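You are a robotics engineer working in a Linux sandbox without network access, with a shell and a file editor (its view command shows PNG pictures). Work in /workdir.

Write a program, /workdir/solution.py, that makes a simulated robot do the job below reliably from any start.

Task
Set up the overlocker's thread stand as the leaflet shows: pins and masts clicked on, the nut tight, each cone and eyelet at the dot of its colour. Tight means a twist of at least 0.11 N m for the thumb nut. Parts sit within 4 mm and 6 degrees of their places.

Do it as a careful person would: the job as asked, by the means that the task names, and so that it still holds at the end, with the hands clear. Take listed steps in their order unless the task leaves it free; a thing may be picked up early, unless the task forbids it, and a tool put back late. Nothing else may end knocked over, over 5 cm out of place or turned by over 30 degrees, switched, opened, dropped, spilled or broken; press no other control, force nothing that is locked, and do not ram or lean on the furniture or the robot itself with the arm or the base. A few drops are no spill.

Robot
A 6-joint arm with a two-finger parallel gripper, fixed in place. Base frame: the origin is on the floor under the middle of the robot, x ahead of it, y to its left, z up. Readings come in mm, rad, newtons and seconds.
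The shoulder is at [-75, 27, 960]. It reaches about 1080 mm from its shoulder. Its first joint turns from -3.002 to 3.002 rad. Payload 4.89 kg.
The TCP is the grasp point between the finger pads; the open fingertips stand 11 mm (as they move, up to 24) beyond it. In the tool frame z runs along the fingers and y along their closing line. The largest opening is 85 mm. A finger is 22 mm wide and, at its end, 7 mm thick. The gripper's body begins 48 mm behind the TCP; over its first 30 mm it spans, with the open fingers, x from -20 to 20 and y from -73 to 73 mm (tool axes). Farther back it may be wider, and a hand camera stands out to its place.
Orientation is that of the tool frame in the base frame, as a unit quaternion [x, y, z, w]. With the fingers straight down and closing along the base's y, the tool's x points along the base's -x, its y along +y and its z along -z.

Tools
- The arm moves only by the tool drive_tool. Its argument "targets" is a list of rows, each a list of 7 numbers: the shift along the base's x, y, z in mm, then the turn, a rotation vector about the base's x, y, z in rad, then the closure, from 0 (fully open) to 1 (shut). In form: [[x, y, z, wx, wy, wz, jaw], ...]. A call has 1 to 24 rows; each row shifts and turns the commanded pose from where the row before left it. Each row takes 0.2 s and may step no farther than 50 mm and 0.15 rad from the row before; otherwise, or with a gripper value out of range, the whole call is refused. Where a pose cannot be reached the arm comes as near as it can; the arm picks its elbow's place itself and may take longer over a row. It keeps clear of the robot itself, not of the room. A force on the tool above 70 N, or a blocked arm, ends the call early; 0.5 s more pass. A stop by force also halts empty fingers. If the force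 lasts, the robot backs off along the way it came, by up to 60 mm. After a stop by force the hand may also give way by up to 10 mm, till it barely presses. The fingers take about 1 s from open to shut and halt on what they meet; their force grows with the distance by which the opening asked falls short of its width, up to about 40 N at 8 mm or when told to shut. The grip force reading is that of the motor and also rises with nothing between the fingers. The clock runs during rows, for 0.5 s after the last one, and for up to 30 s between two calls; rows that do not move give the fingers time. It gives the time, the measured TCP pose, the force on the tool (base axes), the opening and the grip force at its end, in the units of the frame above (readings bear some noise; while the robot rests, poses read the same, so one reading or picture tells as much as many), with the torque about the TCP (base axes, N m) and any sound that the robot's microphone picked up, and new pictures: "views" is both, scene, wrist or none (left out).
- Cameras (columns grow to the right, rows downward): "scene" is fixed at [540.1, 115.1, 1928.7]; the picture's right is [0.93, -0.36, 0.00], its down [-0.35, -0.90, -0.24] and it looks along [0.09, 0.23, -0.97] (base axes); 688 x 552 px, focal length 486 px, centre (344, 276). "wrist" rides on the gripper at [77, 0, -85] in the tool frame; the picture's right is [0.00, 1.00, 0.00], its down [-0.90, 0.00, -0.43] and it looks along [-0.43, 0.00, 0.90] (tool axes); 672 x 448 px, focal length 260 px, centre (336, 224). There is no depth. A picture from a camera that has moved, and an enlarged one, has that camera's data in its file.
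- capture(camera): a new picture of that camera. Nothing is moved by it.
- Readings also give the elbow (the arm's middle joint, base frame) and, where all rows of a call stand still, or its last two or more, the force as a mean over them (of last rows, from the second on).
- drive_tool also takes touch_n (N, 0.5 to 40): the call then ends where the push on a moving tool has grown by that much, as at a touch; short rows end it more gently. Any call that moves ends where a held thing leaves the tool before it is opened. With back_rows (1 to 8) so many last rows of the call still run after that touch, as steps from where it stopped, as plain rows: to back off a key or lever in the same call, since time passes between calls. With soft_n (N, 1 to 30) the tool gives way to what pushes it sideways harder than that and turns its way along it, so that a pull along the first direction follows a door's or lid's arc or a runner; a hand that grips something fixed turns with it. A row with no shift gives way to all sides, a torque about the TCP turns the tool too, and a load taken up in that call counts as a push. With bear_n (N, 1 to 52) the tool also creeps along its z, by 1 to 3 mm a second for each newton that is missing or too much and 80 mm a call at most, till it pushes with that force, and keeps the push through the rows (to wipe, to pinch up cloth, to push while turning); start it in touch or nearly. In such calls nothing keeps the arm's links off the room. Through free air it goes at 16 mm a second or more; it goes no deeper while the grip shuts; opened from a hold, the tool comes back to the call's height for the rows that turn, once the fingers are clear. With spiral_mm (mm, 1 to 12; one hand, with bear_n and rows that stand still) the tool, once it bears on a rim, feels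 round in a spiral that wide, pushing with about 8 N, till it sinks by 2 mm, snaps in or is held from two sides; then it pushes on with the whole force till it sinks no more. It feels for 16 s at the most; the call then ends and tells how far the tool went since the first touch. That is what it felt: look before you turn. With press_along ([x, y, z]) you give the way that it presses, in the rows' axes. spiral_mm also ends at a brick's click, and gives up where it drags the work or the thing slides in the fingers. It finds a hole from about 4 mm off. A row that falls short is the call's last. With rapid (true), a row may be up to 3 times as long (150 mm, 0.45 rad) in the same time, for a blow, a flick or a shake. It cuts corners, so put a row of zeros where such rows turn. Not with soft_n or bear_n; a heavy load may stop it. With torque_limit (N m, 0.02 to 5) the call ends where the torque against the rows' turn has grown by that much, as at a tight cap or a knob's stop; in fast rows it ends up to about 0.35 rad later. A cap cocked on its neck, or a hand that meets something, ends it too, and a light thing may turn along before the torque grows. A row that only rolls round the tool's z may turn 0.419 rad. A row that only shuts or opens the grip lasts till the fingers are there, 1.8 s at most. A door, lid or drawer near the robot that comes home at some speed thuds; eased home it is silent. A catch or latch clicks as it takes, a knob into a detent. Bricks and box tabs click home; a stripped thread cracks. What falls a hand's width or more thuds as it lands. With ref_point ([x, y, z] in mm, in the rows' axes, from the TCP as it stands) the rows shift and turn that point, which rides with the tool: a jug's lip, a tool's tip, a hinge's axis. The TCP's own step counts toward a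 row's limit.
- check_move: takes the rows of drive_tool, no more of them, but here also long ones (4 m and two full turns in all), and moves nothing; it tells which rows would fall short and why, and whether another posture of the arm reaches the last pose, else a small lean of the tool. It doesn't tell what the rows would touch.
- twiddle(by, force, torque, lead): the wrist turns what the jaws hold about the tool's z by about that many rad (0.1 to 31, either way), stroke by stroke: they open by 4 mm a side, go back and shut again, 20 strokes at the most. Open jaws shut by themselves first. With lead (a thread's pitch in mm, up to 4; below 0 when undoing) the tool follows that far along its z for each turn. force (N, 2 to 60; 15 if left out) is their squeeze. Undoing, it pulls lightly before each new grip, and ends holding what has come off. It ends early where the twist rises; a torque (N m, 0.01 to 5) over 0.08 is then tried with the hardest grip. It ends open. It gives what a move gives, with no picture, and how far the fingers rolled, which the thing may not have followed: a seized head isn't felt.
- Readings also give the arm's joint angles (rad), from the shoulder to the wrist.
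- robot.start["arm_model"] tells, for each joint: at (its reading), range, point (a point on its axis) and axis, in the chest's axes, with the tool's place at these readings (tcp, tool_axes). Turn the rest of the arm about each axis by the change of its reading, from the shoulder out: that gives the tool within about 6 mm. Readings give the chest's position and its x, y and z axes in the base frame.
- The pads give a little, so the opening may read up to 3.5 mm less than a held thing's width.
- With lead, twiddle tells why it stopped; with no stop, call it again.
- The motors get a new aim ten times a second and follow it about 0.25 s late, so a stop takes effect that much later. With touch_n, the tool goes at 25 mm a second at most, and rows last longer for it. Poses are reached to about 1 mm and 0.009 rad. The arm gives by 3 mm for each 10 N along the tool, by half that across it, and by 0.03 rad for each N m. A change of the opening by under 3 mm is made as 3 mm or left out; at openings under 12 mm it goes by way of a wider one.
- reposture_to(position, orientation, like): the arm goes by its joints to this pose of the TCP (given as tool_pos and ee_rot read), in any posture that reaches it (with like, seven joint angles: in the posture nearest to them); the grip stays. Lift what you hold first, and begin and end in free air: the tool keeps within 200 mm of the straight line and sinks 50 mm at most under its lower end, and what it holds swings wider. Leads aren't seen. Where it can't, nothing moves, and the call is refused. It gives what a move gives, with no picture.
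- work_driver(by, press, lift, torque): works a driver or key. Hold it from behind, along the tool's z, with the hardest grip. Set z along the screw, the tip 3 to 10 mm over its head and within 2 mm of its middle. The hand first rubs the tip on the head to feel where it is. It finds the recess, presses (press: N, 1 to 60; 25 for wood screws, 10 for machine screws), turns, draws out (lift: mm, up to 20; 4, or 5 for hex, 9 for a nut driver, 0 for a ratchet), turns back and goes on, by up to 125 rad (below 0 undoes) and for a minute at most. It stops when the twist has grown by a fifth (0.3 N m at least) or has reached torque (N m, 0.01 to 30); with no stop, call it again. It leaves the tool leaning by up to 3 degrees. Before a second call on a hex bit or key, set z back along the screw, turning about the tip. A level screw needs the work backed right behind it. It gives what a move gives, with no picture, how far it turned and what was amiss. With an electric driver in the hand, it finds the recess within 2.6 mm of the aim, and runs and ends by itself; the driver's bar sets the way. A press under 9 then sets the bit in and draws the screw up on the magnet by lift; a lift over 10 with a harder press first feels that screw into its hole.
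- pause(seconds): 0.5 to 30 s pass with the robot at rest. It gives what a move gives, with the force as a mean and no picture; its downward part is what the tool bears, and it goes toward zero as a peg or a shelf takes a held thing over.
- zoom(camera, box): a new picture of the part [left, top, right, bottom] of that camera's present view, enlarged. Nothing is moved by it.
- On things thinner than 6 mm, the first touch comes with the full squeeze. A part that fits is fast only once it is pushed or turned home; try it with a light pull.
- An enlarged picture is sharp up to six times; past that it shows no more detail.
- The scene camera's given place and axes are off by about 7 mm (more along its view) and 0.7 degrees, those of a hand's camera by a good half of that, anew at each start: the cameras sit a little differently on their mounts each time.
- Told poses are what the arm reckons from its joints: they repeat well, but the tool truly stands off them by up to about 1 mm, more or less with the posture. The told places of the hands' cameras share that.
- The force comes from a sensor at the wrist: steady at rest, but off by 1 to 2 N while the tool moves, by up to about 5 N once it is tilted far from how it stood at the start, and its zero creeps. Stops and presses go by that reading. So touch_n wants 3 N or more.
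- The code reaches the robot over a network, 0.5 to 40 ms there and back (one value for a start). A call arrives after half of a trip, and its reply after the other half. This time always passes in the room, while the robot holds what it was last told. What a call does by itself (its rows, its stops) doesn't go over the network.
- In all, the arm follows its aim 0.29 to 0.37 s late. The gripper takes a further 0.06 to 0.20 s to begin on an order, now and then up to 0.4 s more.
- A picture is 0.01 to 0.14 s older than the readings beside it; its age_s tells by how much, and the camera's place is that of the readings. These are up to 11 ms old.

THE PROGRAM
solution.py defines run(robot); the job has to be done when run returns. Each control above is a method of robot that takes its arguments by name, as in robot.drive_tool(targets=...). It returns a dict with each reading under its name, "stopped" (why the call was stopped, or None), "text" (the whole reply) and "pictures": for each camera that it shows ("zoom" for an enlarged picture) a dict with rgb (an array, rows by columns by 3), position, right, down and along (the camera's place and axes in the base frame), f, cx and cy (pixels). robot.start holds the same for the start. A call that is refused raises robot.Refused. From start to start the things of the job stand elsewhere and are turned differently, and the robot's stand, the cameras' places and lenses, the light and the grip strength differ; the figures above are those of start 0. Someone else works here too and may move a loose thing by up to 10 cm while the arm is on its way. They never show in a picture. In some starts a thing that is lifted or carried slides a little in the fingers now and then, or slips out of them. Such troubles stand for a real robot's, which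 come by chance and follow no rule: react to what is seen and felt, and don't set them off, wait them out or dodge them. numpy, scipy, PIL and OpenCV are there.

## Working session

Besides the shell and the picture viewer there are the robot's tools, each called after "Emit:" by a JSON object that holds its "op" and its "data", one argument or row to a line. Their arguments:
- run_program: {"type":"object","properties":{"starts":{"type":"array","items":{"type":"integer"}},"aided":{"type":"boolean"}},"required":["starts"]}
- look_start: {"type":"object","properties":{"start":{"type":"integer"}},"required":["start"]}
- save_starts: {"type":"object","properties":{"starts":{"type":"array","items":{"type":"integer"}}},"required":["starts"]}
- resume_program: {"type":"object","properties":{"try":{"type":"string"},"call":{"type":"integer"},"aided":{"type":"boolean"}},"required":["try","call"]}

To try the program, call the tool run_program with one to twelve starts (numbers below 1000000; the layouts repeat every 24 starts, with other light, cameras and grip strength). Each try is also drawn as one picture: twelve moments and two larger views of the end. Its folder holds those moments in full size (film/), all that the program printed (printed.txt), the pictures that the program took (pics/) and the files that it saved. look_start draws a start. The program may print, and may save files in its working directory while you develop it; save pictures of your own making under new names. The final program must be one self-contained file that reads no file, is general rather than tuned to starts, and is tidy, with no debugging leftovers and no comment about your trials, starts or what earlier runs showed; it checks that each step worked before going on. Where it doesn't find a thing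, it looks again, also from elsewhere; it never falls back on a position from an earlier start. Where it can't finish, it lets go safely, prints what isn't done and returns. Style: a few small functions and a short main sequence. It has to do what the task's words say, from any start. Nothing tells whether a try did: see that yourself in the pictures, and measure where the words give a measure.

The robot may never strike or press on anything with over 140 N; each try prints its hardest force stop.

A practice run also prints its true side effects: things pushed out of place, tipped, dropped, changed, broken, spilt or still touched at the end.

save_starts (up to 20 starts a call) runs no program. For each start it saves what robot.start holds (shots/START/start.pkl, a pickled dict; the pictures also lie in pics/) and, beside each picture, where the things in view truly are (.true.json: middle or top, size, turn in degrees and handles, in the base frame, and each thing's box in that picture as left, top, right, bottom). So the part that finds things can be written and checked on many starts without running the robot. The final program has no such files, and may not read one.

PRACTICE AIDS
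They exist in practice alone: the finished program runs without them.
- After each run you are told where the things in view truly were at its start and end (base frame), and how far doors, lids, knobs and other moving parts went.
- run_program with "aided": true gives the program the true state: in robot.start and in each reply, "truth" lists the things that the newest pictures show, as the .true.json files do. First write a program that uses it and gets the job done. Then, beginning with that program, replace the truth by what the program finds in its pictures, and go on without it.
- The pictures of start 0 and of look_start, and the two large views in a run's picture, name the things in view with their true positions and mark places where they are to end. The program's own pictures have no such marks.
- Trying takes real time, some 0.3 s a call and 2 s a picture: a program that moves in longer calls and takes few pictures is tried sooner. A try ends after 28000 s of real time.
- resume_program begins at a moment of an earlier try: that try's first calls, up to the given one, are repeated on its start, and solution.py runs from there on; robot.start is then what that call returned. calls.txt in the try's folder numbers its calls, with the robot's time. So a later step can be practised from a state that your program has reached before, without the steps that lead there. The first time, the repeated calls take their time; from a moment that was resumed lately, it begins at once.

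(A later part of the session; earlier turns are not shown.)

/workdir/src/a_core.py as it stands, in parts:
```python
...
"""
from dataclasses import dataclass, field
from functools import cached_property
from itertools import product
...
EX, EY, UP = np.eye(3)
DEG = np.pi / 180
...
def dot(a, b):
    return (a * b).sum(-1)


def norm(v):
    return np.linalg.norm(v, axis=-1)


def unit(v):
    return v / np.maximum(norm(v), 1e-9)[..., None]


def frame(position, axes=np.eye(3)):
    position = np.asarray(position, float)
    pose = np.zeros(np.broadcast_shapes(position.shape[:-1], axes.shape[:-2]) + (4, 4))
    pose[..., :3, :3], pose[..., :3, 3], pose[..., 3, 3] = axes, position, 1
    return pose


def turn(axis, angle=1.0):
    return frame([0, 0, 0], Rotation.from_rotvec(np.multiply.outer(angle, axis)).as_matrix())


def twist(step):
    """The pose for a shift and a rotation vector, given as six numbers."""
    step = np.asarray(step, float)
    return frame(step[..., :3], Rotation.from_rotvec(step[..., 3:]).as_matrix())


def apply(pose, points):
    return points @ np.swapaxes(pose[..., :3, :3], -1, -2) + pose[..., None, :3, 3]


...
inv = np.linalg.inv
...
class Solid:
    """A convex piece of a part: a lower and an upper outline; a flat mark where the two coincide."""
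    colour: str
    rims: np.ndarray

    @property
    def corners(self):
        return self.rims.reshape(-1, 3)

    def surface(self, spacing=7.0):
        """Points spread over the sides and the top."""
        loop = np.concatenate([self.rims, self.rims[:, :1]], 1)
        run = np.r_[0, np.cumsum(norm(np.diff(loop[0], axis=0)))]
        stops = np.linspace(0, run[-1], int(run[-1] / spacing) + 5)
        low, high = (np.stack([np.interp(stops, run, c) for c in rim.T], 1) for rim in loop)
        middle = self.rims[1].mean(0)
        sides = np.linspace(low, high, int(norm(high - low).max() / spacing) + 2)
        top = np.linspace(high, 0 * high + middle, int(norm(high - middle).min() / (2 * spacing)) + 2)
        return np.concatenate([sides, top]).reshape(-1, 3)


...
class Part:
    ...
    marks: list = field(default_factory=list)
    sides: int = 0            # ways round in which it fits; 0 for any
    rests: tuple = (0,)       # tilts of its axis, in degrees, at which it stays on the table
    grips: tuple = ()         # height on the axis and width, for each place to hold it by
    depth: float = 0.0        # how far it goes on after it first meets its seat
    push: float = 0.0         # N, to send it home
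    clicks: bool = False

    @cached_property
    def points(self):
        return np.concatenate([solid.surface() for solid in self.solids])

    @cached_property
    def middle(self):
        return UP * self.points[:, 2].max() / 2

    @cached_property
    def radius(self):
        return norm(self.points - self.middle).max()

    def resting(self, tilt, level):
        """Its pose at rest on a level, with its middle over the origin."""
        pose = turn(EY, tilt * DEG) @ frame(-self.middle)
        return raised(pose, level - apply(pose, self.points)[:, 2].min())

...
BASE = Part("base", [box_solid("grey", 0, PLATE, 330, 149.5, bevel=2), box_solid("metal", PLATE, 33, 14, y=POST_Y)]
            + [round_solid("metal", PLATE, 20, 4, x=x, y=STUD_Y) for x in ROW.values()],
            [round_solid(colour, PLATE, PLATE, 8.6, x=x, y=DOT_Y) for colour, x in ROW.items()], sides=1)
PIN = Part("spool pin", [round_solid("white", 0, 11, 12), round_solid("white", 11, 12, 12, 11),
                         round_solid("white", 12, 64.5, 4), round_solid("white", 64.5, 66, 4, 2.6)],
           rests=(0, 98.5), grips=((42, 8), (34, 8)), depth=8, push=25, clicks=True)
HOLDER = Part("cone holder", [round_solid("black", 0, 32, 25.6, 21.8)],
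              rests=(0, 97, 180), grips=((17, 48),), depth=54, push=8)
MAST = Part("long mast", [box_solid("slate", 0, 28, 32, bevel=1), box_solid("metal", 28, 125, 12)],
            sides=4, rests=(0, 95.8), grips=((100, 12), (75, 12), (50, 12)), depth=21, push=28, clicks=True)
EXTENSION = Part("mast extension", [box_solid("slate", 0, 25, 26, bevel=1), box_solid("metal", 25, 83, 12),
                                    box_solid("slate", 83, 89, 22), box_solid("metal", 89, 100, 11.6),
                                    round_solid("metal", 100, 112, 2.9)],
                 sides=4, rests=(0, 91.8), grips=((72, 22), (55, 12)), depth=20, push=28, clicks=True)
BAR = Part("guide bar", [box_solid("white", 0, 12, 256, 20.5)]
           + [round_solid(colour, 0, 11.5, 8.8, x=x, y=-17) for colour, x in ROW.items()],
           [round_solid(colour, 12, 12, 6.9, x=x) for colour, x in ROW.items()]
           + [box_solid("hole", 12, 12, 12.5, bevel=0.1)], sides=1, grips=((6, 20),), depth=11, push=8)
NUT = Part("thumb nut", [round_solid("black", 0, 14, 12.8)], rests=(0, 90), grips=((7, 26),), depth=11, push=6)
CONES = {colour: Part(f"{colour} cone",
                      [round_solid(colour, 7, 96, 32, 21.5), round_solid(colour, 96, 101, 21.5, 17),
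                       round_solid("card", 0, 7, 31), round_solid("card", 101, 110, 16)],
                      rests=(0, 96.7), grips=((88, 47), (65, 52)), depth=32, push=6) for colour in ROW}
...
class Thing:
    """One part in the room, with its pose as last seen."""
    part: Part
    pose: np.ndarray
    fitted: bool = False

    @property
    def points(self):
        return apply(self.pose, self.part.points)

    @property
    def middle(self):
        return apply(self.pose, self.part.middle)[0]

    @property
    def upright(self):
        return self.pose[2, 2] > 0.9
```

View /workdir/pics/a.png

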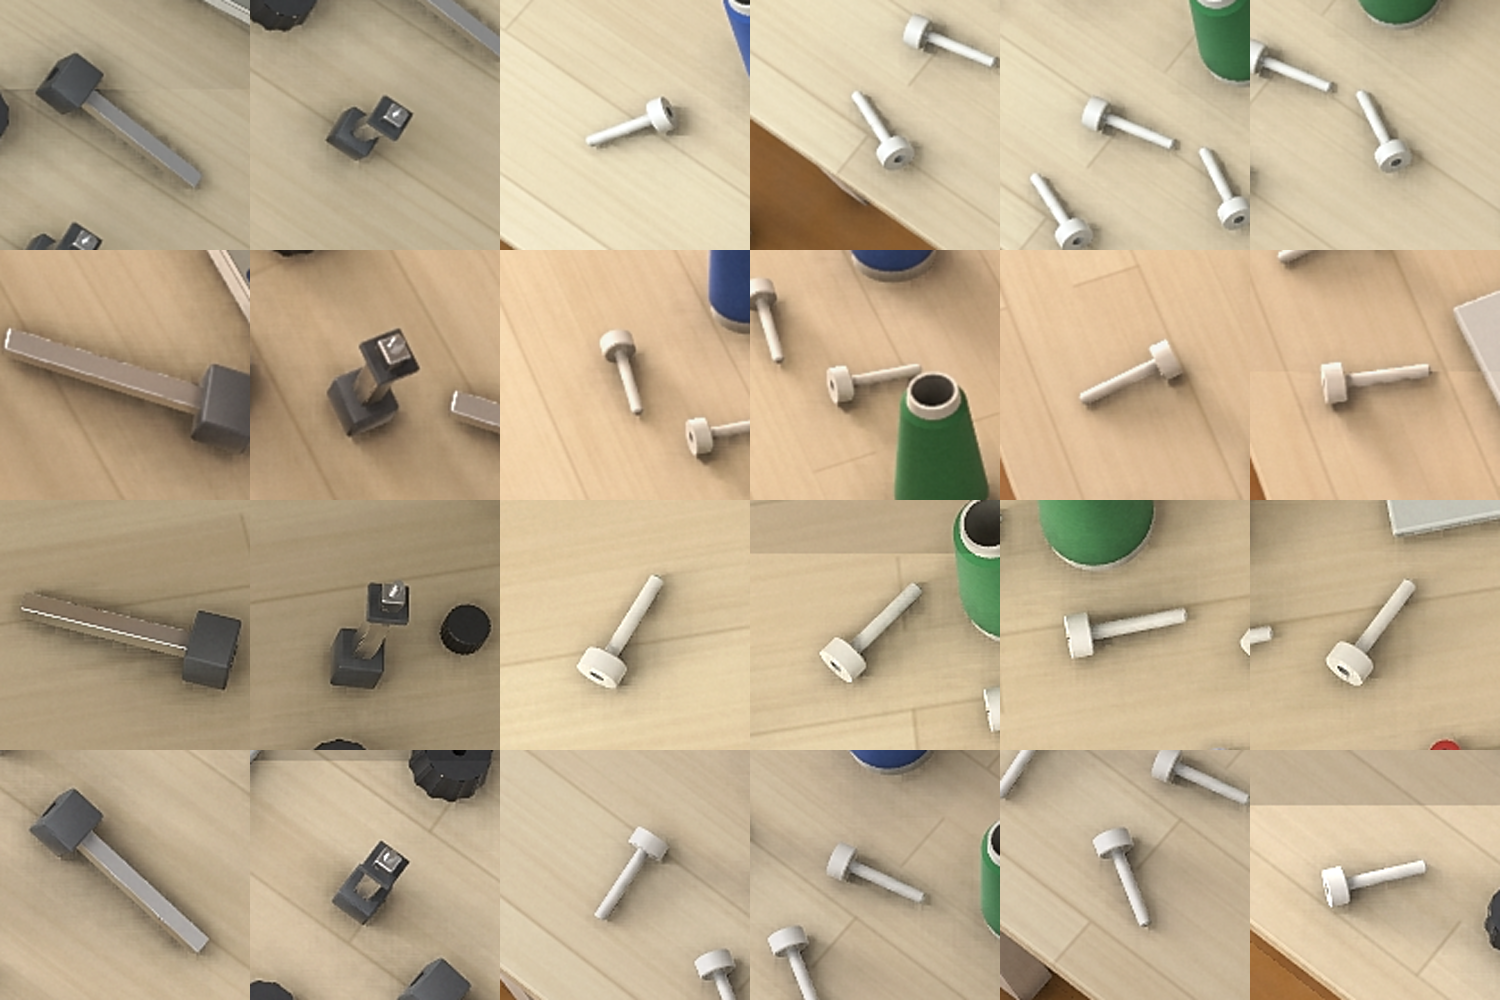

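```bash
cd /workdir && python3 - <<'EOF'
s=open('src/a_core.py').read()
s=s.replace('"grey"','"white"').replace('"slate"','"black"')
s=s.replace("from functools import cached_property","from functools import cache, cached_property")
s=s.replace('''    @cached_property
    def middle(self):
        return UP''','''    @cached_property
    def boxes(self):
        return np.array([[solid.corners.min(0), solid.corners.max(0)] for solid in self.solids])

    @cached_property
    def middle(self):
        return UP''')
s=s.replace('''    """One part in the room, with its pose as last seen."""
    part: Part
    pose: np.ndarray
''','''    """One part in the room, with its pose as last seen; None while it is lost."""
    part: Part
    pose: np.ndarray = None
''')
s=s.replace('''    @property
    def middle(self):
        return apply(self.pose''','''    @property
    def shapes(self):
        return [apply(self.pose, solid.corners) for solid in self.part.solids]

    @property
    def middle(self):
        return apply(self.pose''')
open('src/a_core.py','w').write(s)
EOF
cat > src/b_vision.py <<'EOF'
# ---------------------------------------------------------------- seeing

# Mean and spread of (brightness, red over blue, green over both), as logarithms and against the wood.
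COLOURS = {"wood": ((-0.1, 0.005, 0.0), (0.22, 0.035, 0.018)),
           "white": ((0.08, -0.2, -0.03), (0.25, 0.06, 0.02)),
           "black": ((-0.95, -0.22, -0.04), (0.4, 0.11, 0.035)),
           "red": ((-0.7, 0.75, -0.48), (0.4, 0.25, 0.13)),
           "green": ((-0.8, -0.38, 0.48), (0.4, 0.15, 0.12)),
           "blue": ((-0.7, -1.05, -0.13), (0.4, 0.25, 0.06)),
           "yellow": ((-0.4, 1.05, 0.42), (0.4, 0.3, 0.12)),
           "other": ((-0.4, 0.3, 0.0), (0.7, 0.6, 0.3))}
RECOGNISED = 0.6


def blurred(image, sigma):
    return cv2.GaussianBlur(np.float32(image), (0, 0), sigma)


def grown(mask, pixels):
    size = 2 * int(round(pixels)) + 1
    return cv2.dilate(mask, cv2.getStructuringElement(cv2.MORPH_ELLIPSE, (size, size)))


def sample(image, pixels):
    x, y = np.moveaxis(pixels.astype(np.float32), -1, 0)
    return cv2.remap(image, x, y, cv2.INTER_LINEAR, borderMode=cv2.BORDER_REPLICATE)


def fill(mask, pixels, value=1):
    hull = cv2.convexHull(np.clip(pixels * 16, -1e6, 1e6).astype(np.int32))
    cv2.fillConvexPoly(mask, hull, value, cv2.LINE_8, 4)


def colour_features(rgb, blur):
    red, green, blue = cv2.split(np.log(blurred(rgb, blur) + 4))
    return np.dstack([(red + green + blue) / 3, red - blue, green - (red + blue) / 2])


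def gradients(features, blur):
    """Colour gradients along x and y, scaled so that a faint but true edge measures about 1."""
    return [cv2.Sobel(features * np.float32([1, 2.5, 2.5]), -1, *order, scale=blur * 5) for order in ((1, 0), (0, 1))]


def edge_directions(gx, gy):
    """Cosine and sine of twice the angle of each edge, fading to nothing where the edge is weak."""
    return np.dstack([dot(gx, gx) - dot(gy, gy), 2 * dot(gx, gy)]) / (dot(gx, gx) + dot(gy, gy) + 1)[..., None]


@dataclass(eq=False)
class View:
    """A picture with its camera, and a mask of the pixels that something hides."""
    rgb: np.ndarray
    hidden: np.ndarray
    pose: np.ndarray
    f: float
    centre: np.ndarray

    @classmethod
    def of(cls, picture):
        axes = np.array([picture[name] for name in ("right", "down", "along")]).T
        return cls(picture["rgb"], np.zeros(picture["rgb"].shape[:2], np.uint8), frame(picture["position"], axes),
                   picture["f"], np.array([picture["cx"], picture["cy"]]) - 0.5)

    @cached_property
    def slopes(self):
        return gradients(colour_features(self.rgb, 0.9), 0.9)

    def local(self, points):
        return (points - self.pose[:3, 3]) @ self.pose[:3, :3]

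    def project(self, points):
        local = self.local(points)
        return self.f * local[..., :2] / np.maximum(local[..., 2:], 1) + self.centre

    def shows(self, pixels):
        inside = ((pixels > 3) & (pixels < np.array(self.hidden.shape[::-1]) - 4)).all(-1)
        return inside & (sample(self.hidden, pixels.reshape(-1, *pixels.shape[-2:])) == 0).reshape(inside.shape)

    def scale(self, point):
        """Pixels for each mm at this point."""
        return self.f / max(self.local(point)[2], 30)

    def cast(self, points, level):
        """Where the rays through these points meet a level."""
        rays = points - self.pose[:3, 3]
        return self.pose[:3, 3] + rays * (level - self.pose[2, 3]) / np.minimum(rays[..., 2:], -1e-3)

    def without(self, shapes):
        """The same view, with what these convex shapes cover marked as hidden."""
        cover = np.zeros_like(self.hidden)
        for corners in shapes:
            if self.local(corners)[:, 2].min() > 5:
                fill(cover, self.project(corners))
        return replace(self, hidden=self.hidden | grown(cover, 3))

    def around(self, points, margin):
        pixels, size = self.project(points), np.array(self.hidden.shape[::-1])
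        low = np.clip(pixels.min(0) - margin, 0, size - 16).astype(int)
        high = np.clip(pixels.max(0) + margin, low + 16, size).astype(int)
        window = np.s_[low[1]:high[1], low[0]:high[0]]
        return replace(self, rgb=self.rgb[window], hidden=self.hidden[window], centre=self.centre - low)


def outline(view, part, pose):
    """Visible points of the part's outline (part frame), their normals in the picture and their weights."""
    solids = part.solids[:1 if part is BASE else None]
    cover = np.zeros_like(view.hidden)
    for solid in solids:
        fill(cover, view.project(apply(pose, solid.corners)))
    found = []
    for solid, is_mark in [(s, False) for s in solids] + [(s, True) for s in part.marks]:
        pixels = view.project(apply(pose, solid.corners))
        ring = cv2.convexHull(pixels.astype(np.float32), returnPoints=False)[:, 0]
        ring = np.r_[ring, ring[0]]
        run = np.r_[0, np.cumsum(norm(np.diff(pixels[ring], axis=0)))]
        stops = np.arange(0, run[-1], max(1.0 if is_mark else 2.5, run[-1] / 200))
        points = np.stack([np.interp(stops, run, c) for c in solid.corners[ring].T], 1)
        normals = unit(np.diff(pixels[ring], axis=0))[np.searchsorted(run, stops, "right") - 1, ::-1] * [1, -1]
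        pixels = view.project(apply(pose, points))
        good = view.shows(pixels) & (is_mark | (sample(cover, (pixels + 2.5 * normals)[None])[0] == 0))
        weight = 1.0 if solid.colour in COLOURS and (is_mark or part is not BASE) else 0.4
        found.append((points[good], normals[good], np.full(good.sum(), weight)))
    return [np.concatenate(column) for column in zip(*found)]


def outline_scores(view, part, pose, trials, blur):
    """How well, up to 1, edges in the picture run along the outline at each of the trial poses."""
    points, normals, weights = outline(view, part, pose)
    if len(points) < 15:
        return np.zeros(len(trials))
    directions = edge_directions(*gradients(colour_features(view.rgb, blur), blur))
    wanted = np.c_[normals[:, 0] ** 2 - normals[:, 1] ** 2, 2 * normals.prod(1)] * (weights / weights.sum())[:, None]
    return np.einsum("tpk,pk->t", sample(directions, view.project(apply(trials, points))), wanted)


def edge_matches(view, part, pose, reach):
    """For each outline point, the strongest edge within reach (pixels) along its normal."""
    points, normals, weights = outline(view, part, pose)
    if not len(points):
        return points, normals, normals, weights
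    line = view.project(apply(pose, points))[:, None] + normals[:, None] * np.linspace(-reach, reach, 33)[:, None]
    gx, gy = (sample(slope, line) for slope in view.slopes)
    strength = norm(gx * normals[:, :1, None] + gy * normals[:, 1:, None])
    peaks = (strength / np.maximum(strength.max(1, keepdims=True), 1e-6)) ** 16
    targets = (line * peaks[..., None]).sum(1) / np.maximum(peaks.sum(1), 1e-6)[:, None]
    return points, normals, targets, weights * np.minimum(strength.max(1) / 2, 1)


def misfit(view, pose, matches):
    points, normals, targets, weights = matches
    return dot(view.project(apply(pose, points)) - targets, normals) * weights


def locate(view, part, pose, pivot, spread):
    """Fits the part's outline to the picture and returns the pose and its score.

    The part may shift along and turn about the axes of pivot by up to the six numbers in spread.
    """
    scale = view.scale(apply(pose, part.middle)[0])
    spread = np.array(spread, float)
    free = np.flatnonzero(spread)
    travel = spread * ([1] * 3 + [part.radius] * 3)
    view = view.around(apply(pose, part.points), norm(travel) * scale + 15)
    grid = max(1.0, 1.5 / scale, (np.prod(2 * travel[free]) / 3000) ** (1 / len(free)))
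    steps = np.array(list(product(*(np.arange(-n, n + 1) * s / max(n, 1) for s, n in zip(spread, travel // grid)))))

    def moved(step):
        return pivot @ twist(step) @ inv(pivot) @ pose

    def residuals(values, matches):
        step[free] = values
        return np.r_[misfit(view, moved(step), matches), values / spread[free]]

    scores = outline_scores(view, part, pose, moved(steps), max(1.0, 0.4 * grid * scale))
    step = steps[np.argmax(scores - 0.03 * norm(steps[:, free] / spread[free]))]
    for reach in np.maximum(np.array([1.5, 1.0, 0.5]) * grid * scale, 2.2):
        step[free] = least_squares(residuals, step[free], args=(edge_matches(view, part, moved(step), reach),),
                                   loss="cauchy", f_scale=reach / 4, x_scale=spread[free], max_nfev=15).x
    pose = moved(step)
    return pose, outline_scores(view, part, pose, pose[None], max(1.0, 0.35 * scale))[0]


class Ground:
    """A picture laid out on the table's level: each cell's likelihood of each colour, and its edges."""
    CELL = 1.5

    def __init__(self, view, level, low, high, wood):
        self.view, self.level, self.corner = view, level, low[:2]
        columns, rows = ((high - low)[:2] / self.CELL).astype(int)
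        places = self.place(np.stack(np.meshgrid(np.arange(columns), np.arange(rows)), -1))
        pixels = view.project(places)
        self.seen = view.shows(pixels)
        features = blurred(sample(colour_features(view.rgb, 0.7), pixels), 0.6)
        relative = features - self.wood_field(features, np.float32(wood))
        odds = [np.exp(-dot(off, off) / 2) / np.sqrt(np.prod(spread, dtype=np.float32)) + 1e-12
                for mean, spread in COLOURS.values() for off in [(relative - np.float32(mean)) / np.float32(spread)]]
        self.colours = dict(zip(COLOURS, odds / sum(odds)))
        self.brightness = relative[..., 0]
        self.wood = self.seen & (self.colours["wood"] > 0.5)
        self.edges = edge_directions(*gradients(blurred(features, 0.6), 0.8))
        self.blank(~self.seen)

    def wood_field(self, features, wood):
        """The colour that bare wood has at each cell, under the light that falls there."""
        coarse, seen = features[::8, ::8], self.seen[::8, ::8]
        alike = seen & (abs(coarse - wood)[..., 1:] < (0.09, 0.05)).all(-1)
        local = np.median(coarse[alike], 0) if alike.sum() > 20 else wood
        for _ in range(6):
            bare = (seen & (abs(coarse - local) < (0.35, 0.05, 0.03)).all(-1))[..., None]
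            spread = blurred(np.dstack([coarse * bare, bare]), 4)
            local = (spread[..., :3] + 0.02 * local) / (spread[..., 3:] + 0.02)
        return cv2.resize(local, features.shape[1::-1])

    def place(self, cells):
        return np.concatenate([self.corner + self.CELL * cells, np.full(cells.shape[:-1] + (1,), self.level)], -1)

    def cells(self, points):
        return (self.view.cast(points, self.level)[..., :2] - self.corner) / self.CELL

    def mask(self, shapes, margin=0.0):
        mask = np.zeros(self.seen.shape, np.uint8)
        for corners in shapes:
            fill(mask, self.cells(corners))
        return grown(mask, margin / self.CELL) > 0

    def share_seen(self, thing):
        cells = self.cells(thing.points)
        inside = ((cells > 20) & (cells < np.array(self.seen.shape[::-1]) - 20)).all(1)
        return (inside * sample(np.float32(self.seen), cells[None])[0]).mean()

    def blank(self, mask):
        """Lets these cells speak neither for nor against any part."""
        for likelihood in self.colours.values():
            likelihood[mask] = 0.45
        self.edges[mask], self.seen[mask] = 0, False

    def explain(self, thing):
        """Takes a known thing out of the search; the base's plate then counts as bare ground."""
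        shapes = thing.shapes
        if thing.part is BASE:
            plate = self.mask(shapes[:1], 3) & self.seen
            if plate.any():
                plain = np.exp(-((self.brightness - np.median(self.brightness[plate])) / 0.12) ** 2) * plate
                self.colours["wood"] += self.colours["white"] * plain
                self.colours["white"] *= 1 - plain
            shapes = shapes[1:] + [apply(thing.pose, mark.corners) for mark in BASE.marks]
        self.blank(self.mask(shapes, 2))

    def match(self, part, pose, reach):
        """Slides the part's silhouette up to reach (mm) from a pose; returns the best score and pose."""
        shapes = [(solid.colour, apply(pose, solid.corners)) for solid in part.solids]
        shapes.sort(key=lambda shape: -norm(shape[1].mean(0) - self.view.pose[:3, 3]) * (not part.marks))
        shapes += [(mark.colour, apply(pose, mark.corners)) for mark in part.marks]
        layers = [(colour, self.cells(corners)) for colour, corners in shapes]
        every = np.concatenate([cells for _, cells in layers])
        low, slack = np.floor(every.min(0)).astype(int) - 5, int(reach / self.CELL)
        high = np.ceil(every.max(0)).astype(int) + 5
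        if (low < slack).any() or (high + slack > self.seen.shape[::-1]).any():
            return 0.0, pose
        names = list(dict.fromkeys(colour for colour, _ in layers))
        labels = np.zeros((high - low)[::-1], np.uint8)
        for colour, cells in layers:
            fill(labels, cells - low, names.index(colour) + 1)
        body = np.uint8(labels > 0)
        masks = {name: labels == k + 1 for k, name in enumerate(names) if name in COLOURS}
        masks["wood"] = grown(body, 4) > grown(body, 1)
        gx, gy = (cv2.Sobel(blurred(body, 0.6), -1, *order) for order in ((1, 0), (0, 1)))
        window = np.s_[low[1] - slack:high[1] + slack, low[0] - slack:high[0] + slack]
        edges = np.dstack([gx * gx - gy * gy, 2 * gx * gy]) / ((gx * gx + gy * gy).sum() + 1e-6)
        score = 0.45 * cv2.matchTemplate(self.edges[window], np.float32(edges), cv2.TM_CCORR)
        for name, mask in masks.items():
            template = np.float32(mask / max(mask.sum(), 1))
            score += 0.55 / len(masks) * cv2.matchTemplate(self.colours[name][window], template, cv2.TM_CCORR)
        _, best, _, cell = cv2.minMaxLoc(score)
        return best, frame(np.r_[(np.array(cell) - slack) * self.CELL, 0]) @ pose

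    def seeds(self, solid):
        """The middles of those patches, amid wood, that have about the colour and girth of a solid."""
        depth = blurred(cv2.distanceTransform(np.uint8(self.colours[solid.colour] > 0.5), cv2.DIST_L2, 5), 1.5)
        depth, girth = depth * self.CELL, np.ptp(solid.corners[:, 0]) / 2
        peaks = (depth >= grown(depth, 6)) & (depth > 0.3 * girth) & (depth < 1.7 * girth + 4)
        company = cv2.blur(np.where(self.seen, self.colours["wood"], 1), (80, 80))
        return self.place(cv2.connectedComponentsWithStats(np.uint8(peaks & (company > 0.25)))[3][1:])

    def search(self, part, level_at):
        """Scores and poses of the part at rest, the best one for each patch of its colour."""
        anchor = part.marks[2] if part.marks else part.solids[0]
        found = []
        for seed, tilt in product(self.seeds(anchor), part.rests):
            rest = part.resting(tilt, level_at(seed))
            spot = apply(rest, anchor.corners.mean(0))[0]
            pivot, rest = frame(self.view.cast(seed, spot[2]) * [1, 1, 0]), frame(spot * [-1, -1, 0]) @ rest
            step = 5 if part.marks else 12
            span = 360 if tilt % 180 else 360 / part.sides if part.sides else 1
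            trial = cache(lambda yaw: self.match(part, pivot @ turn(UP, yaw * DEG) @ rest, 0.2 * part.radius + 8))
            yaw = max(np.arange(0, span, step), key=lambda yaw: trial(yaw)[0])
            if trial(yaw)[0] > 0.4:
                score, pose = max(map(trial, yaw + np.linspace(-0.5, 0.5, 5) * step), key=lambda t: t[0])
                found.append((score - 0.03 * (tilt > 0), pose))
        return found


EOF
sed -i 's/from dataclasses import dataclass, field/from dataclasses import dataclass, field, replace/' src/a_core.py
cat > dev/tv.py <<'EOF'
import pickle,time,sys,glob
exec(open('src/a_core.py').read()+open('src/b_vision.py').read())
np.set_printoptions(precision=2, suppress=True, linewidth=200)
def load(s):
    L=pickle.load(open(f'runs/007_start{s}/log.pkl','rb'))
    full=L[1][1]['pictures']['scene']['rgb']
    t=[r['pictures']['zoom'] for k,r in L if k=='tile']
    big=cv2.resize(full,None,fx=2,fy=2)
    q=[big[y:y+552,x:x+688] for x in (0,688) for y in (0,552)]
    ims=[a['rgb']*(blurred(b,8)+4)/(blurred(a['rgb'],8)+4) for a,b in zip(t,q)]
    im=np.hstack([np.vstack(ims[:2]),np.vstack(ims[2:])])
    return L,View.of(dict(t[0],rgb=im))
def draw(im,view,part,pose,col=(255,0,255)):
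    for s in part.solids+part.marks:
        cv2.polylines(im,[cv2.convexHull((view.project(apply(pose,s.corners))*16).astype(np.int32))],True,col,1,cv2.LINE_AA,4)
if __name__=='__main__':
  outs=[]; GT=pickle.load(open('dev/gt7.pkl','rb'))
  for s in map(int,sys.argv[1:]):
    L,v=load(s); t0=time.time(); v.pose=v.pose@twist(GT[s][0])
    h,w=v.rgb.shape[:2]; wood=np.median(colour_features(v.rgb[h//4:-h//4,w//4:-w//4],2).reshape(-1,3),0)
    T=L[1][1]['truth']; C=np.array([t['centre'] for t in T])
    g=Ground(v,740,C.min(0)-250,C.max(0)+350,wood)
    print(s,wood,round(time.time()-t0,1))
    im=np.uint8(np.clip(v.rgb[...,::-1],0,255)).copy(); base=None
    for part,n in [(BASE,1)]+[(c,1) for c in CONES.values()]+[(BAR,1),(HOLDER,4),(MAST,1),(EXTENSION,1),(NUT,1),(PIN,4)]:
        t0=time.time(); f=sorted(g.search(part,lambda p:740),key=lambda t:-t[0]); acc=[]; rest=[]
        for sc,pose in f:
            th=Thing(part,pose)
            if any(norm(th.middle-o.middle)<25 for o in acc):
                if abs(pose[2,2]-acc[-1].pose[2,2])>.5 and n==1: rest.append(f'alt {sc:.2f}')
                continue
            if len(acc)<n:
                acc.append(th); k=np.argmin(norm(C-th.middle)); rest.append(f'{sc:.2f}[{np.degrees(np.arccos(pose[2,2])):.0f}|{norm(C[k]-th.middle):.0f}]'); draw(im,v,part,pose)
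            else: rest.append(f'next {sc:.2f}'); break
        for th in acc: g.explain(th)
        print('  ',part.name[:9],' '.join(rest),f'{time.time()-t0:.1f}s',end=';')
    print()
    outs.append(cv2.resize(im,(1000,800),interpolation=cv2.INTER_AREA))
  cv2.imwrite('pics/a.png',np.hstack(outs[:2]))
EOF
time python3 dev/tv.py 1 2 3 8 9 11
```

```text
1 [5.18 0.24 0.05] 0.5
   base 0.82[0|1] 1.4s;   yellow co 0.67[0|7] next 0.62 0.1s;   green con 0.83[0|1] next 0.58 0.1s;   red cone 0.78[0|2] next 0.60 0.1s;   blue cone 0.82[0|3] next 0.64 0.1s;   guide bar 0.73[0|7] 1.5s;   cone hold 0.88[0|1] 0.88[0|2] 0.88[0|1] 0.86[0|1] next 0.57 1.6s;   long mast 0.77[96|4] next 0.55 2.6s;   mast exte 0.82[0|2] next 0.56 2.5s;   thumb nut 0.90[0|106] alt 0.78 1.0s;   spool pin 0.79[98|2] 0.78[98|2] 0.76[98|3] 0.74[98|2] next 0.70 1.0s;
2 [5.17 0.39 0.03] 0.4
   base 0.76[0|3] 2.1s;   yellow co 0.70[0|4] next 0.58 0.1s;   green con 0.66[0|9] next 0.60 0.1s;   red cone 0.64[0|12] next 0.59 0.1s;   blue cone 0.62[97|29] next 0.60 0.1s;   guide bar 0.73[0|9] 1.6s;   cone hold 0.88[0|2] 0.88[0|1] 0.88[0|1] 0.87[0|1] next 0.54 1.6s;   long mast 0.72[96|1] next 0.52 2.9s;   mast exte 0.81[0|2] next 0.52 3.4s;   thumb nut 0.89[0|99] alt 0.79 next 0.59 1.4s;   spool pin 0.79[98|3] 0.78[98|4] 0.74[98|4] 0.72[98|4] next 0.52 1.4s;
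3 [5.04 0.33 0.05] 0.4
   base 0.83[0|1] 2.8s;   yellow co 0.81[0|1] next 0.57 0.1s;   green con 0.88[0|1] next 0.52 0.1s;   red cone 0.84[0|3] next 0.54 0.1s;   blue cone 0.89[0|1] next 0.59 0.1s;   guide bar 0.77[0|7] 1.7s;   cone hold 0.91[0|0] 0.91[0|1] 0.90[0|1] 0.90[0|1] next 0.58 1.9s;   long mast 0.74[96|2] next 0.56 2.4s;   mast exte 0.82[0|1] next 0.52 3.1s;   thumb nut 0.89[0|85] alt 0.84 next 0.45 1.3s;   spool pin 0.87[98|1] 0.85[98|1] 0.82[98|1] 0.81[98|2] next 0.58 1.7s;
8 [5.12 0.27 0.04] 0.4
   base 0.81[0|1] 2.6s;   yellow co 0.71[0|6] next 0.57 0.2s;   green con 0.83[0|2] next 0.54 0.2s;   red cone 0.79[0|2] next 0.56 0.1s;   blue cone 0.86[0|2] next 0.58 0.1s;   guide bar 0.77[0|6] 0.8s;   cone hold 0.90[0|1] 0.89[0|1] 0.88[0|1] 0.87[0|1] next 0.55 1.8s;   long mast 0.77[96|2] next 0.56 3.9s;   mast exte 0.83[0|1] next 0.53 3.9s;   thumb nut 0.89[0|81] alt 0.77 1.4s;   spool pin 0.83[98|1] 0.79[98|1] 0.79[98|2] 0.77[98|1] next 0.54 1.0s;
9 [5.19 0.26 0.05] 0.4
   base 0.81[0|3] 4.1s;   yellow co 0.70[0|2] next 0.61 0.1s;   green con 0.82[0|2] next 0.59 0.1s;   red cone 0.80[0|1] next 0.58 0.1s;   blue cone 0.75[0|1] next 0.63 0.1s;   guide bar 0.73[0|7] 1.6s;   cone hold 0.90[0|1] 0.89[0|1] 0.89[0|0] 0.89[0|0] next 0.57 1.9s;   long mast 0.74[96|1] next 0.55 3.4s;   mast exte 0.83[0|1] next 0.50 3.2s;   thumb nut 0.90[0|88] alt 0.81 1.4s;   spool pin 0.86[98|1] 0.85[98|2] 0.85[98|3] 0.80[98|3] next 0.74 1.5s;
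11 [4.87 0.29 0.05] 0.4
   base 0.81[0|2] 3.9s;   yellow co 0.65[0|4] next 0.61 0.1s;   green con 0.82[0|2] next 0.55 0.1s;   red cone 0.72[0|3] next 0.60 0.1s;   blue cone 0.81[0|2] next 0.58 0.1s;   guide bar 0.76[0|6] 1.6s;   cone hold 0.89[0|1] 0.89[0|1] 0.87[0|1] 0.87[0|2] next 0.57 2.1s;   long mast 0.75[96|2] next 0.55 3.8s;   mast exte 0.83[0|1] next 0.49 3.8s;   thumb nut 0.89[0|139] alt 0.82 1.6s;   spool pin 0.84[98|2] 0.80[98|3] 0.77[98|2] 0.76[98|3] next 0.54 1.0s;
real	1m38.477s
user	1m37.800s
sys	0m0.492s
```

```bash
cd /workdir && cat > dev/t2.py <<'EOF'
import sys; sys.path.insert(0,'dev')
from tv import *
GT=pickle.load(open('dev/gt7.pkl','rb')); rows=[]
for s in (2,11,8):
    L,v=load(s); v.pose=v.pose@twist(GT[s][0])
    h,w=v.rgb.shape[:2]; wood=np.median(colour_features(v.rgb[h//4:-h//4,w//4:-w//4],2).reshape(-1,3),0)
    T=L[1][1]['truth']; C=np.array([t['centre'] for t in T if t['name']=='thread cone'],float); c=C.mean(0)
    g=Ground(v,740,c-225,c+225,wood)
    px=v.project(g.place(np.stack(np.meshgrid(np.arange(600),np.arange(600)),-1)/2))
    im=np.uint8(np.clip(sample(np.float32(v.rgb[...,::-1]),px),0,255))
    lab=np.argmax([g.colours[k] for k in COLOURS],0)
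    pal=np.uint8([[120,170,200],[255,255,255],[0,0,0],[0,0,255],[0,200,0],[255,0,0],[0,255,255],[0,100,130]])
    im2=cv2.resize(pal[lab],(600,600),interpolation=cv2.INTER_NEAREST)
    for p in C:
        for so in CONES['red'].solids:
            for I in (im,im2): cv2.polylines(I,[cv2.convexHull((g.cells(so.corners+[p[0],p[1],740])*32).astype(np.int32))],True,(255,0,255),1,cv2.LINE_AA,4)
    rows.append(np.vstack([im,im2]))
cv2.imwrite('pics/a.png',np.hstack(rows))
EOF
python3 dev/t2.py
```

```text
(no output)
```

View /workdir/pics/a.png

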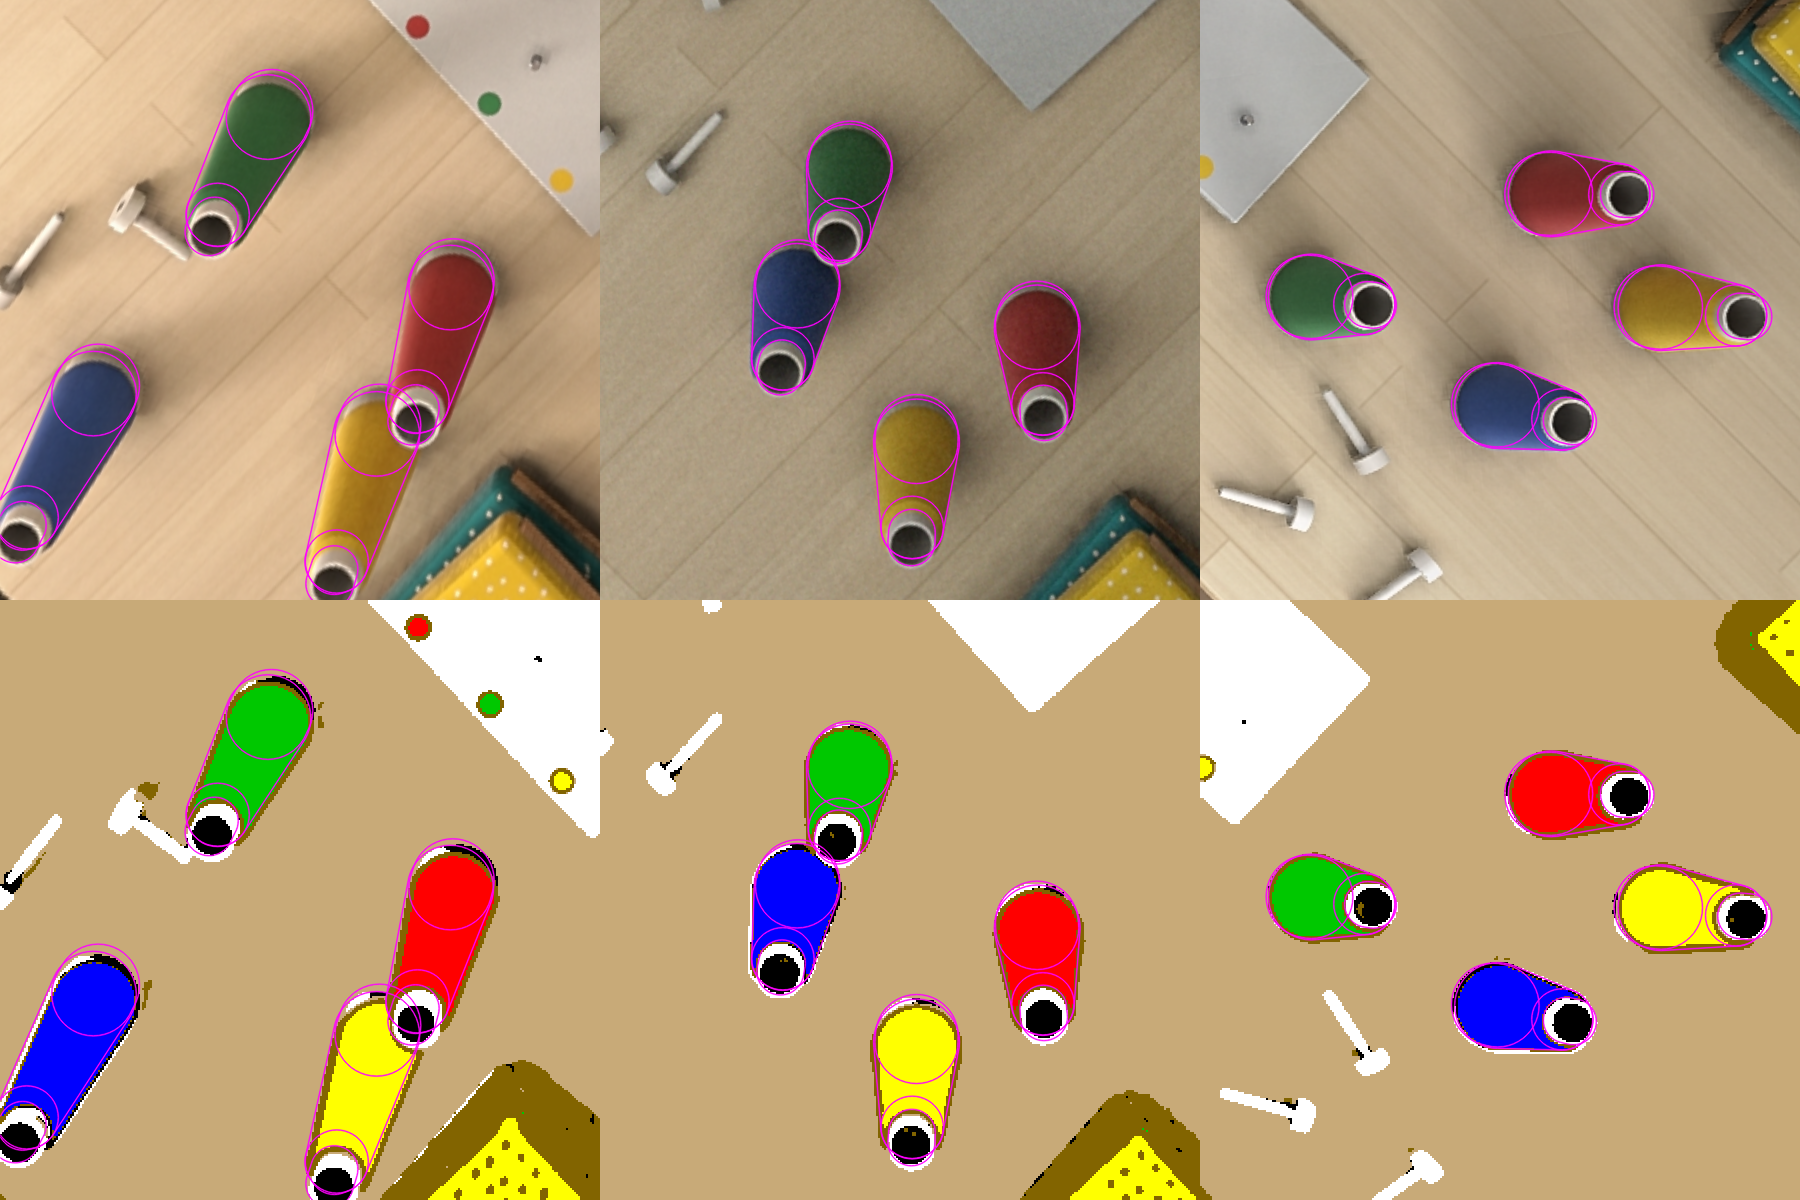

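```bash
cd /workdir && cat dev/e4.py; cut -c1-420 runs/006_start0/printed.txt | head -40; tail -8 runs/006_start0/calls.txt | cut -c1-300; python3 - <<'EOF'
import pickle,numpy as np
from scipy.spatial.transform import Rotation as R
for s in range(12):
    r=pickle.load(open(f'shots/{s}/start.pkl','rb')); c=r['pictures']['wrist']; M=R.from_quat(r['ee_rot']).as_matrix()
    print(s,r['chest position'],r['tool_pos'],np.round(M.T@(np.array(c['position'])-r['tool_pos']),1),np.round(M.T@c['along'],3),round(c['f']),c['rgb'].shape,r['pictures']['scene']['rgb'].shape, np.round(r['pictures']['scene']['position']))
EOF
```

```text
KEYS={'arm_model','chest axes','chest position','clock','ee_rot','elbow','ft_force','ft_torque','gripper_force','gripper_width','joint angles','stopped','text','tool_pos','truth','pictures',"joints allow a turn about the tool's z of"}
def show(tag, r):
    print(tag, r['clock'], r['tool_pos'], r['ft_force'], r['ft_torque'], r['gripper_width'], r['gripper_force'], r['stopped'], {k: v for k, v in r.items() if k not in KEYS})
def run(robot):
    D = lambda rows, **kw: robot.drive_tool(targets=rows, **kw)
    show('touch', D([[0,0,-8,0,0,0,1]], touch_n=3))
    r = D([[0,0,0,0,0,0,1]]*5, bear_n=25, spiral_mm=4); show('spiral', r); print(r['text'])
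    r = D([[0,0,0,0,0,0,1]]*5, bear_n=35); show('bear', r)
    for k in range(9):
        show('up', D([[0,0,2,0,0,0,1],[0,0,0,0,0,0,1],[0,0,0,0,0,0,1]]))
    show('open', D([[0,0,0,0,0,0,.6]]))
    D([[0,0,40,0,0,0,.6]]*2)
    r = robot.zoom(camera='wrist', box=[216, 100, 456, 260]); print([t for t in r['truth'] if 'pin' in t['name']][-1])
touch 45.7 [476.6, 457.0, 804.1] [0.1, 0.1, 0.6] [-0.01, 0.0, 0.02] 7.8 39.9 stopped in row 1: the force on the tool changed by as much as was asked; the commanded pose now lies on the row's line, as far along as the tool got {'stopped in row 1': "the force on the tool changed by as much as was asked; the commanded pose now lies on the row's line, as far along as the tool got"}
spiral 51.0 [476.0, 455.2, 796.1] [-0.1, 0.4, 1.4] [0.03, -0.04, -0.01] 7.8 39.6 stopped in row 5: it sank and bears again, or is held from two sides; the commanded pose is now the measured one {'mean force': [-0.97, -0.38, 9.71], 'the tool went since the first touch': [-0.7, -1.7, -8.1], 'heard': 'snap', 'stopped in row 5': 'it sank and bears again, or is held from two sides; the commanded pose is now the measured o
clock: 51.0
tool_pos: [476.0, 455.2, 796.1]
ee_rot: [-0.501, 0.866, -0.001, -0.002]
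ft_force: [-0.1, 0.4, 1.4]
mean force: [-0.97, -0.38, 9.71]
ft_torque: [0.03, -0.04, -0.01]
gripper_width: 7.8
gripper_force: 39.6
joint angles: [0.613, 0.567, 0.0, 1.798, 2.363, 1.573, -0.436]
elbow: [243.1, 137.1, 1317.8]
joints allow a turn about the tool's z of: [3.491, -2.618]
the tool went since the first touch: [-0.7, -1.7, -8.1]
chest position: [0.0, 0.1, 960.0]
chest axes: [[1.0, 0.0, 0.0], [0.0, 1.0, 0.0], [0.0, 0.0, 1.0]]
heard: snap
stopped in row 5: it sank and bears again, or is held from two sides; the commanded pose is now the measured one
bear 52.7 [476.3, 455.7, 793.8] [-6.4, -4.6, 30.3] [-0.08, 0.22, -0.01] 7.8 39.4 None {'mean force': [-5.41, -3.57, 24.75]}
up 54.0 [476.3, 455.8, 793.8] [-6.1, -3.5, 25.2] [-0.08, 0.08, 0.0] 7.8 39.8 None {'mean force': [-5.79, -3.81, 24.64]}
up 55.3 [476.4, 455.8, 793.8] [-5.2, -3.2, 20.9] [-0.05, 0.06, -0.01] 7.8 39.7 None {'mean force': [-5.18, -3.29, 21.34]}
up 56.6 [476.3, 455.8, 793.8] [-4.1, -2.5, 16.2] [-0.03, 0.06, -0.01] 7.8 40.5 None {'mean force': [-4.24, -2.56, 16.81]}
up 57.9 [476.3, 455.8, 793.8] [-3.0, -1.6, 11.6] [-0.02, 0.03, 0.01] 7.8 39.7 None {'mean force': [-3.21, -1.74, 12.19]}
up 59.1 [476.3, 455.8, 793.9] [-1.9, -0.8, 7.4] [0.01, 0.0, 0.0] 7.8 40.2 None {'mean force': [-2.12, -0.82, 7.59]}
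up 60.4 [476.3, 455.9, 793.9] [-1.2, 0.1, 2.4] [0.0, -0.05, 0.0] 7.8 40.0 None {'mean force': [-1.03, 0.06, 2.99]}
up 61.7 [476.3, 455.9, 794.0] [-0.2, 0.7, -2.9] [-0.02, -0.07, 0.0] 7.8 39.3 None {'mean force': [0.02, 0.71, -1.93]}
up 63.0 [476.3, 455.9, 794.1] [0.0, 0.5, -5.9] [-0.03, -0.05, 0.0] 7.8 39.9 None {'mean force': [0.13, 0.72, -5.64]}
up 64.3 [476.3, 455.9, 795.4] [0.2, 0.4, -7.9] [-0.02, 0.02, 0.01] 7.8 40.2 None {'mean force': [0.41, 0.6, -7.95]}
open 66.6 [476.3, 455.9, 795.4] [0.1, 0.4, 0.3] [-0.05, 0.0, 0.01] 34.4 0.1 None {'mean force': [0.05, 0.2, 0.11]}
{'name': 'spool pin', 'centre': [477.0, 457.0, 787.0], 'size': [24.0, 24.0, 66.0], 'yaw': -104.0, 'tilt': 1, 'foot_top_z': [753.0, 820.0]}
40 59.1 s drive_tool
41 60.4 s drive_tool
42 61.7 s drive_tool
43 63.0 s drive_tool
44 64.3 s drive_tool
45 66.6 s drive_tool
46 67.7 s drive_tool
47 67.7 s zoom
0 [0.0, 0.1, 960.0] [29.4, 540.6, 984.1] [ 76.5   0.3 -85.1] [-0.43   0.     0.903] 260 (448, 672, 3) (552, 688, 3) [ 540.  115. 1929.]
1 [0.0, -0.0, 960.0] [82.6, 573.3, 1078.0] [ 77.3  -0.2 -85. ] [-0.429 -0.001  0.903] 260 (448, 672, 3) (552, 688, 3) [ 617.   58. 1905.]
2 [-0.2, 0.1, 959.8] [38.2, 514.0, 1061.0] [ 77.1   0.7 -84.9] [-0.43  -0.002  0.903] 260 (448, 672, 3) (552, 688, 3) [ 802. -101. 1775.]
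3 [0.0, -0.2, 960.0] [437.4, 427.1, 1003.3] [ 77.3  -0.5 -84.9] [-0.43  -0.001  0.903] 260 (448, 672, 3) (552, 688, 3) [ 156.  128. 2195.]
4 [-0.0, 0.0, 960.1] [318.3, 370.7, 1021.5] [ 77.2   0.4 -84.8] [-0.431  0.     0.903] 260 (448, 672, 3) (552, 688, 3) [ 687.   21. 1871.]
5 [0.2, 0.0, 960.1] [532.7, 173.0, 1051.5] [ 76.3  -0.5 -85.1] [-0.431 -0.001  0.902] 260 (448, 672, 3) (552, 688, 3) [ 390.  336. 1942.]
6 [0.1, 0.2, 960.1] [358.0, 485.7, 1018.2] [ 76.4   0.3 -84.9] [-0.431  0.     0.902] 260 (448, 672, 3) (552, 688, 3) [ 286.  224. 2274.]
7 [-0.1, 0.0, 960.0] [302.4, -394.9, 984.4] [ 76.8  -0.6 -85. ] [-0.43  -0.     0.903] 260 (448, 672, 3) (552, 688, 3) [ 324. -262. 1930.]
8 [-0.3, 0.2, 960.2] [440.3, -345.4, 1028.3] [ 77.2  -0.2 -85.1] [-0.43  -0.001  0.903] 260 (448, 672, 3) (552, 688, 3) [  51. -272. 2237.]
9 [-0.1, 0.1, 960.0] [509.3, 334.6, 994.5] [ 76.7  -0.7 -84.6] [-0.43   0.001  0.903] 260 (448, 672, 3) (552, 688, 3) [ 340. -107. 2159.]
10 [0.1, 0.0, 959.9] [252.0, 413.4, 1053.3] [ 75.9  -0.  -84.9] [-0.431  0.     0.902] 260 (448, 672, 3) (552, 688, 3) [ 283.  319. 1923.]
11 [0.1, -0.0, 960.1] [552.7, 92.2, 983.6] [ 76.6   0.5 -84.8] [-0.432  0.     0.902] 260 (448, 672, 3) (552, 688, 3) [ 543.  -26. 1904.]
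```

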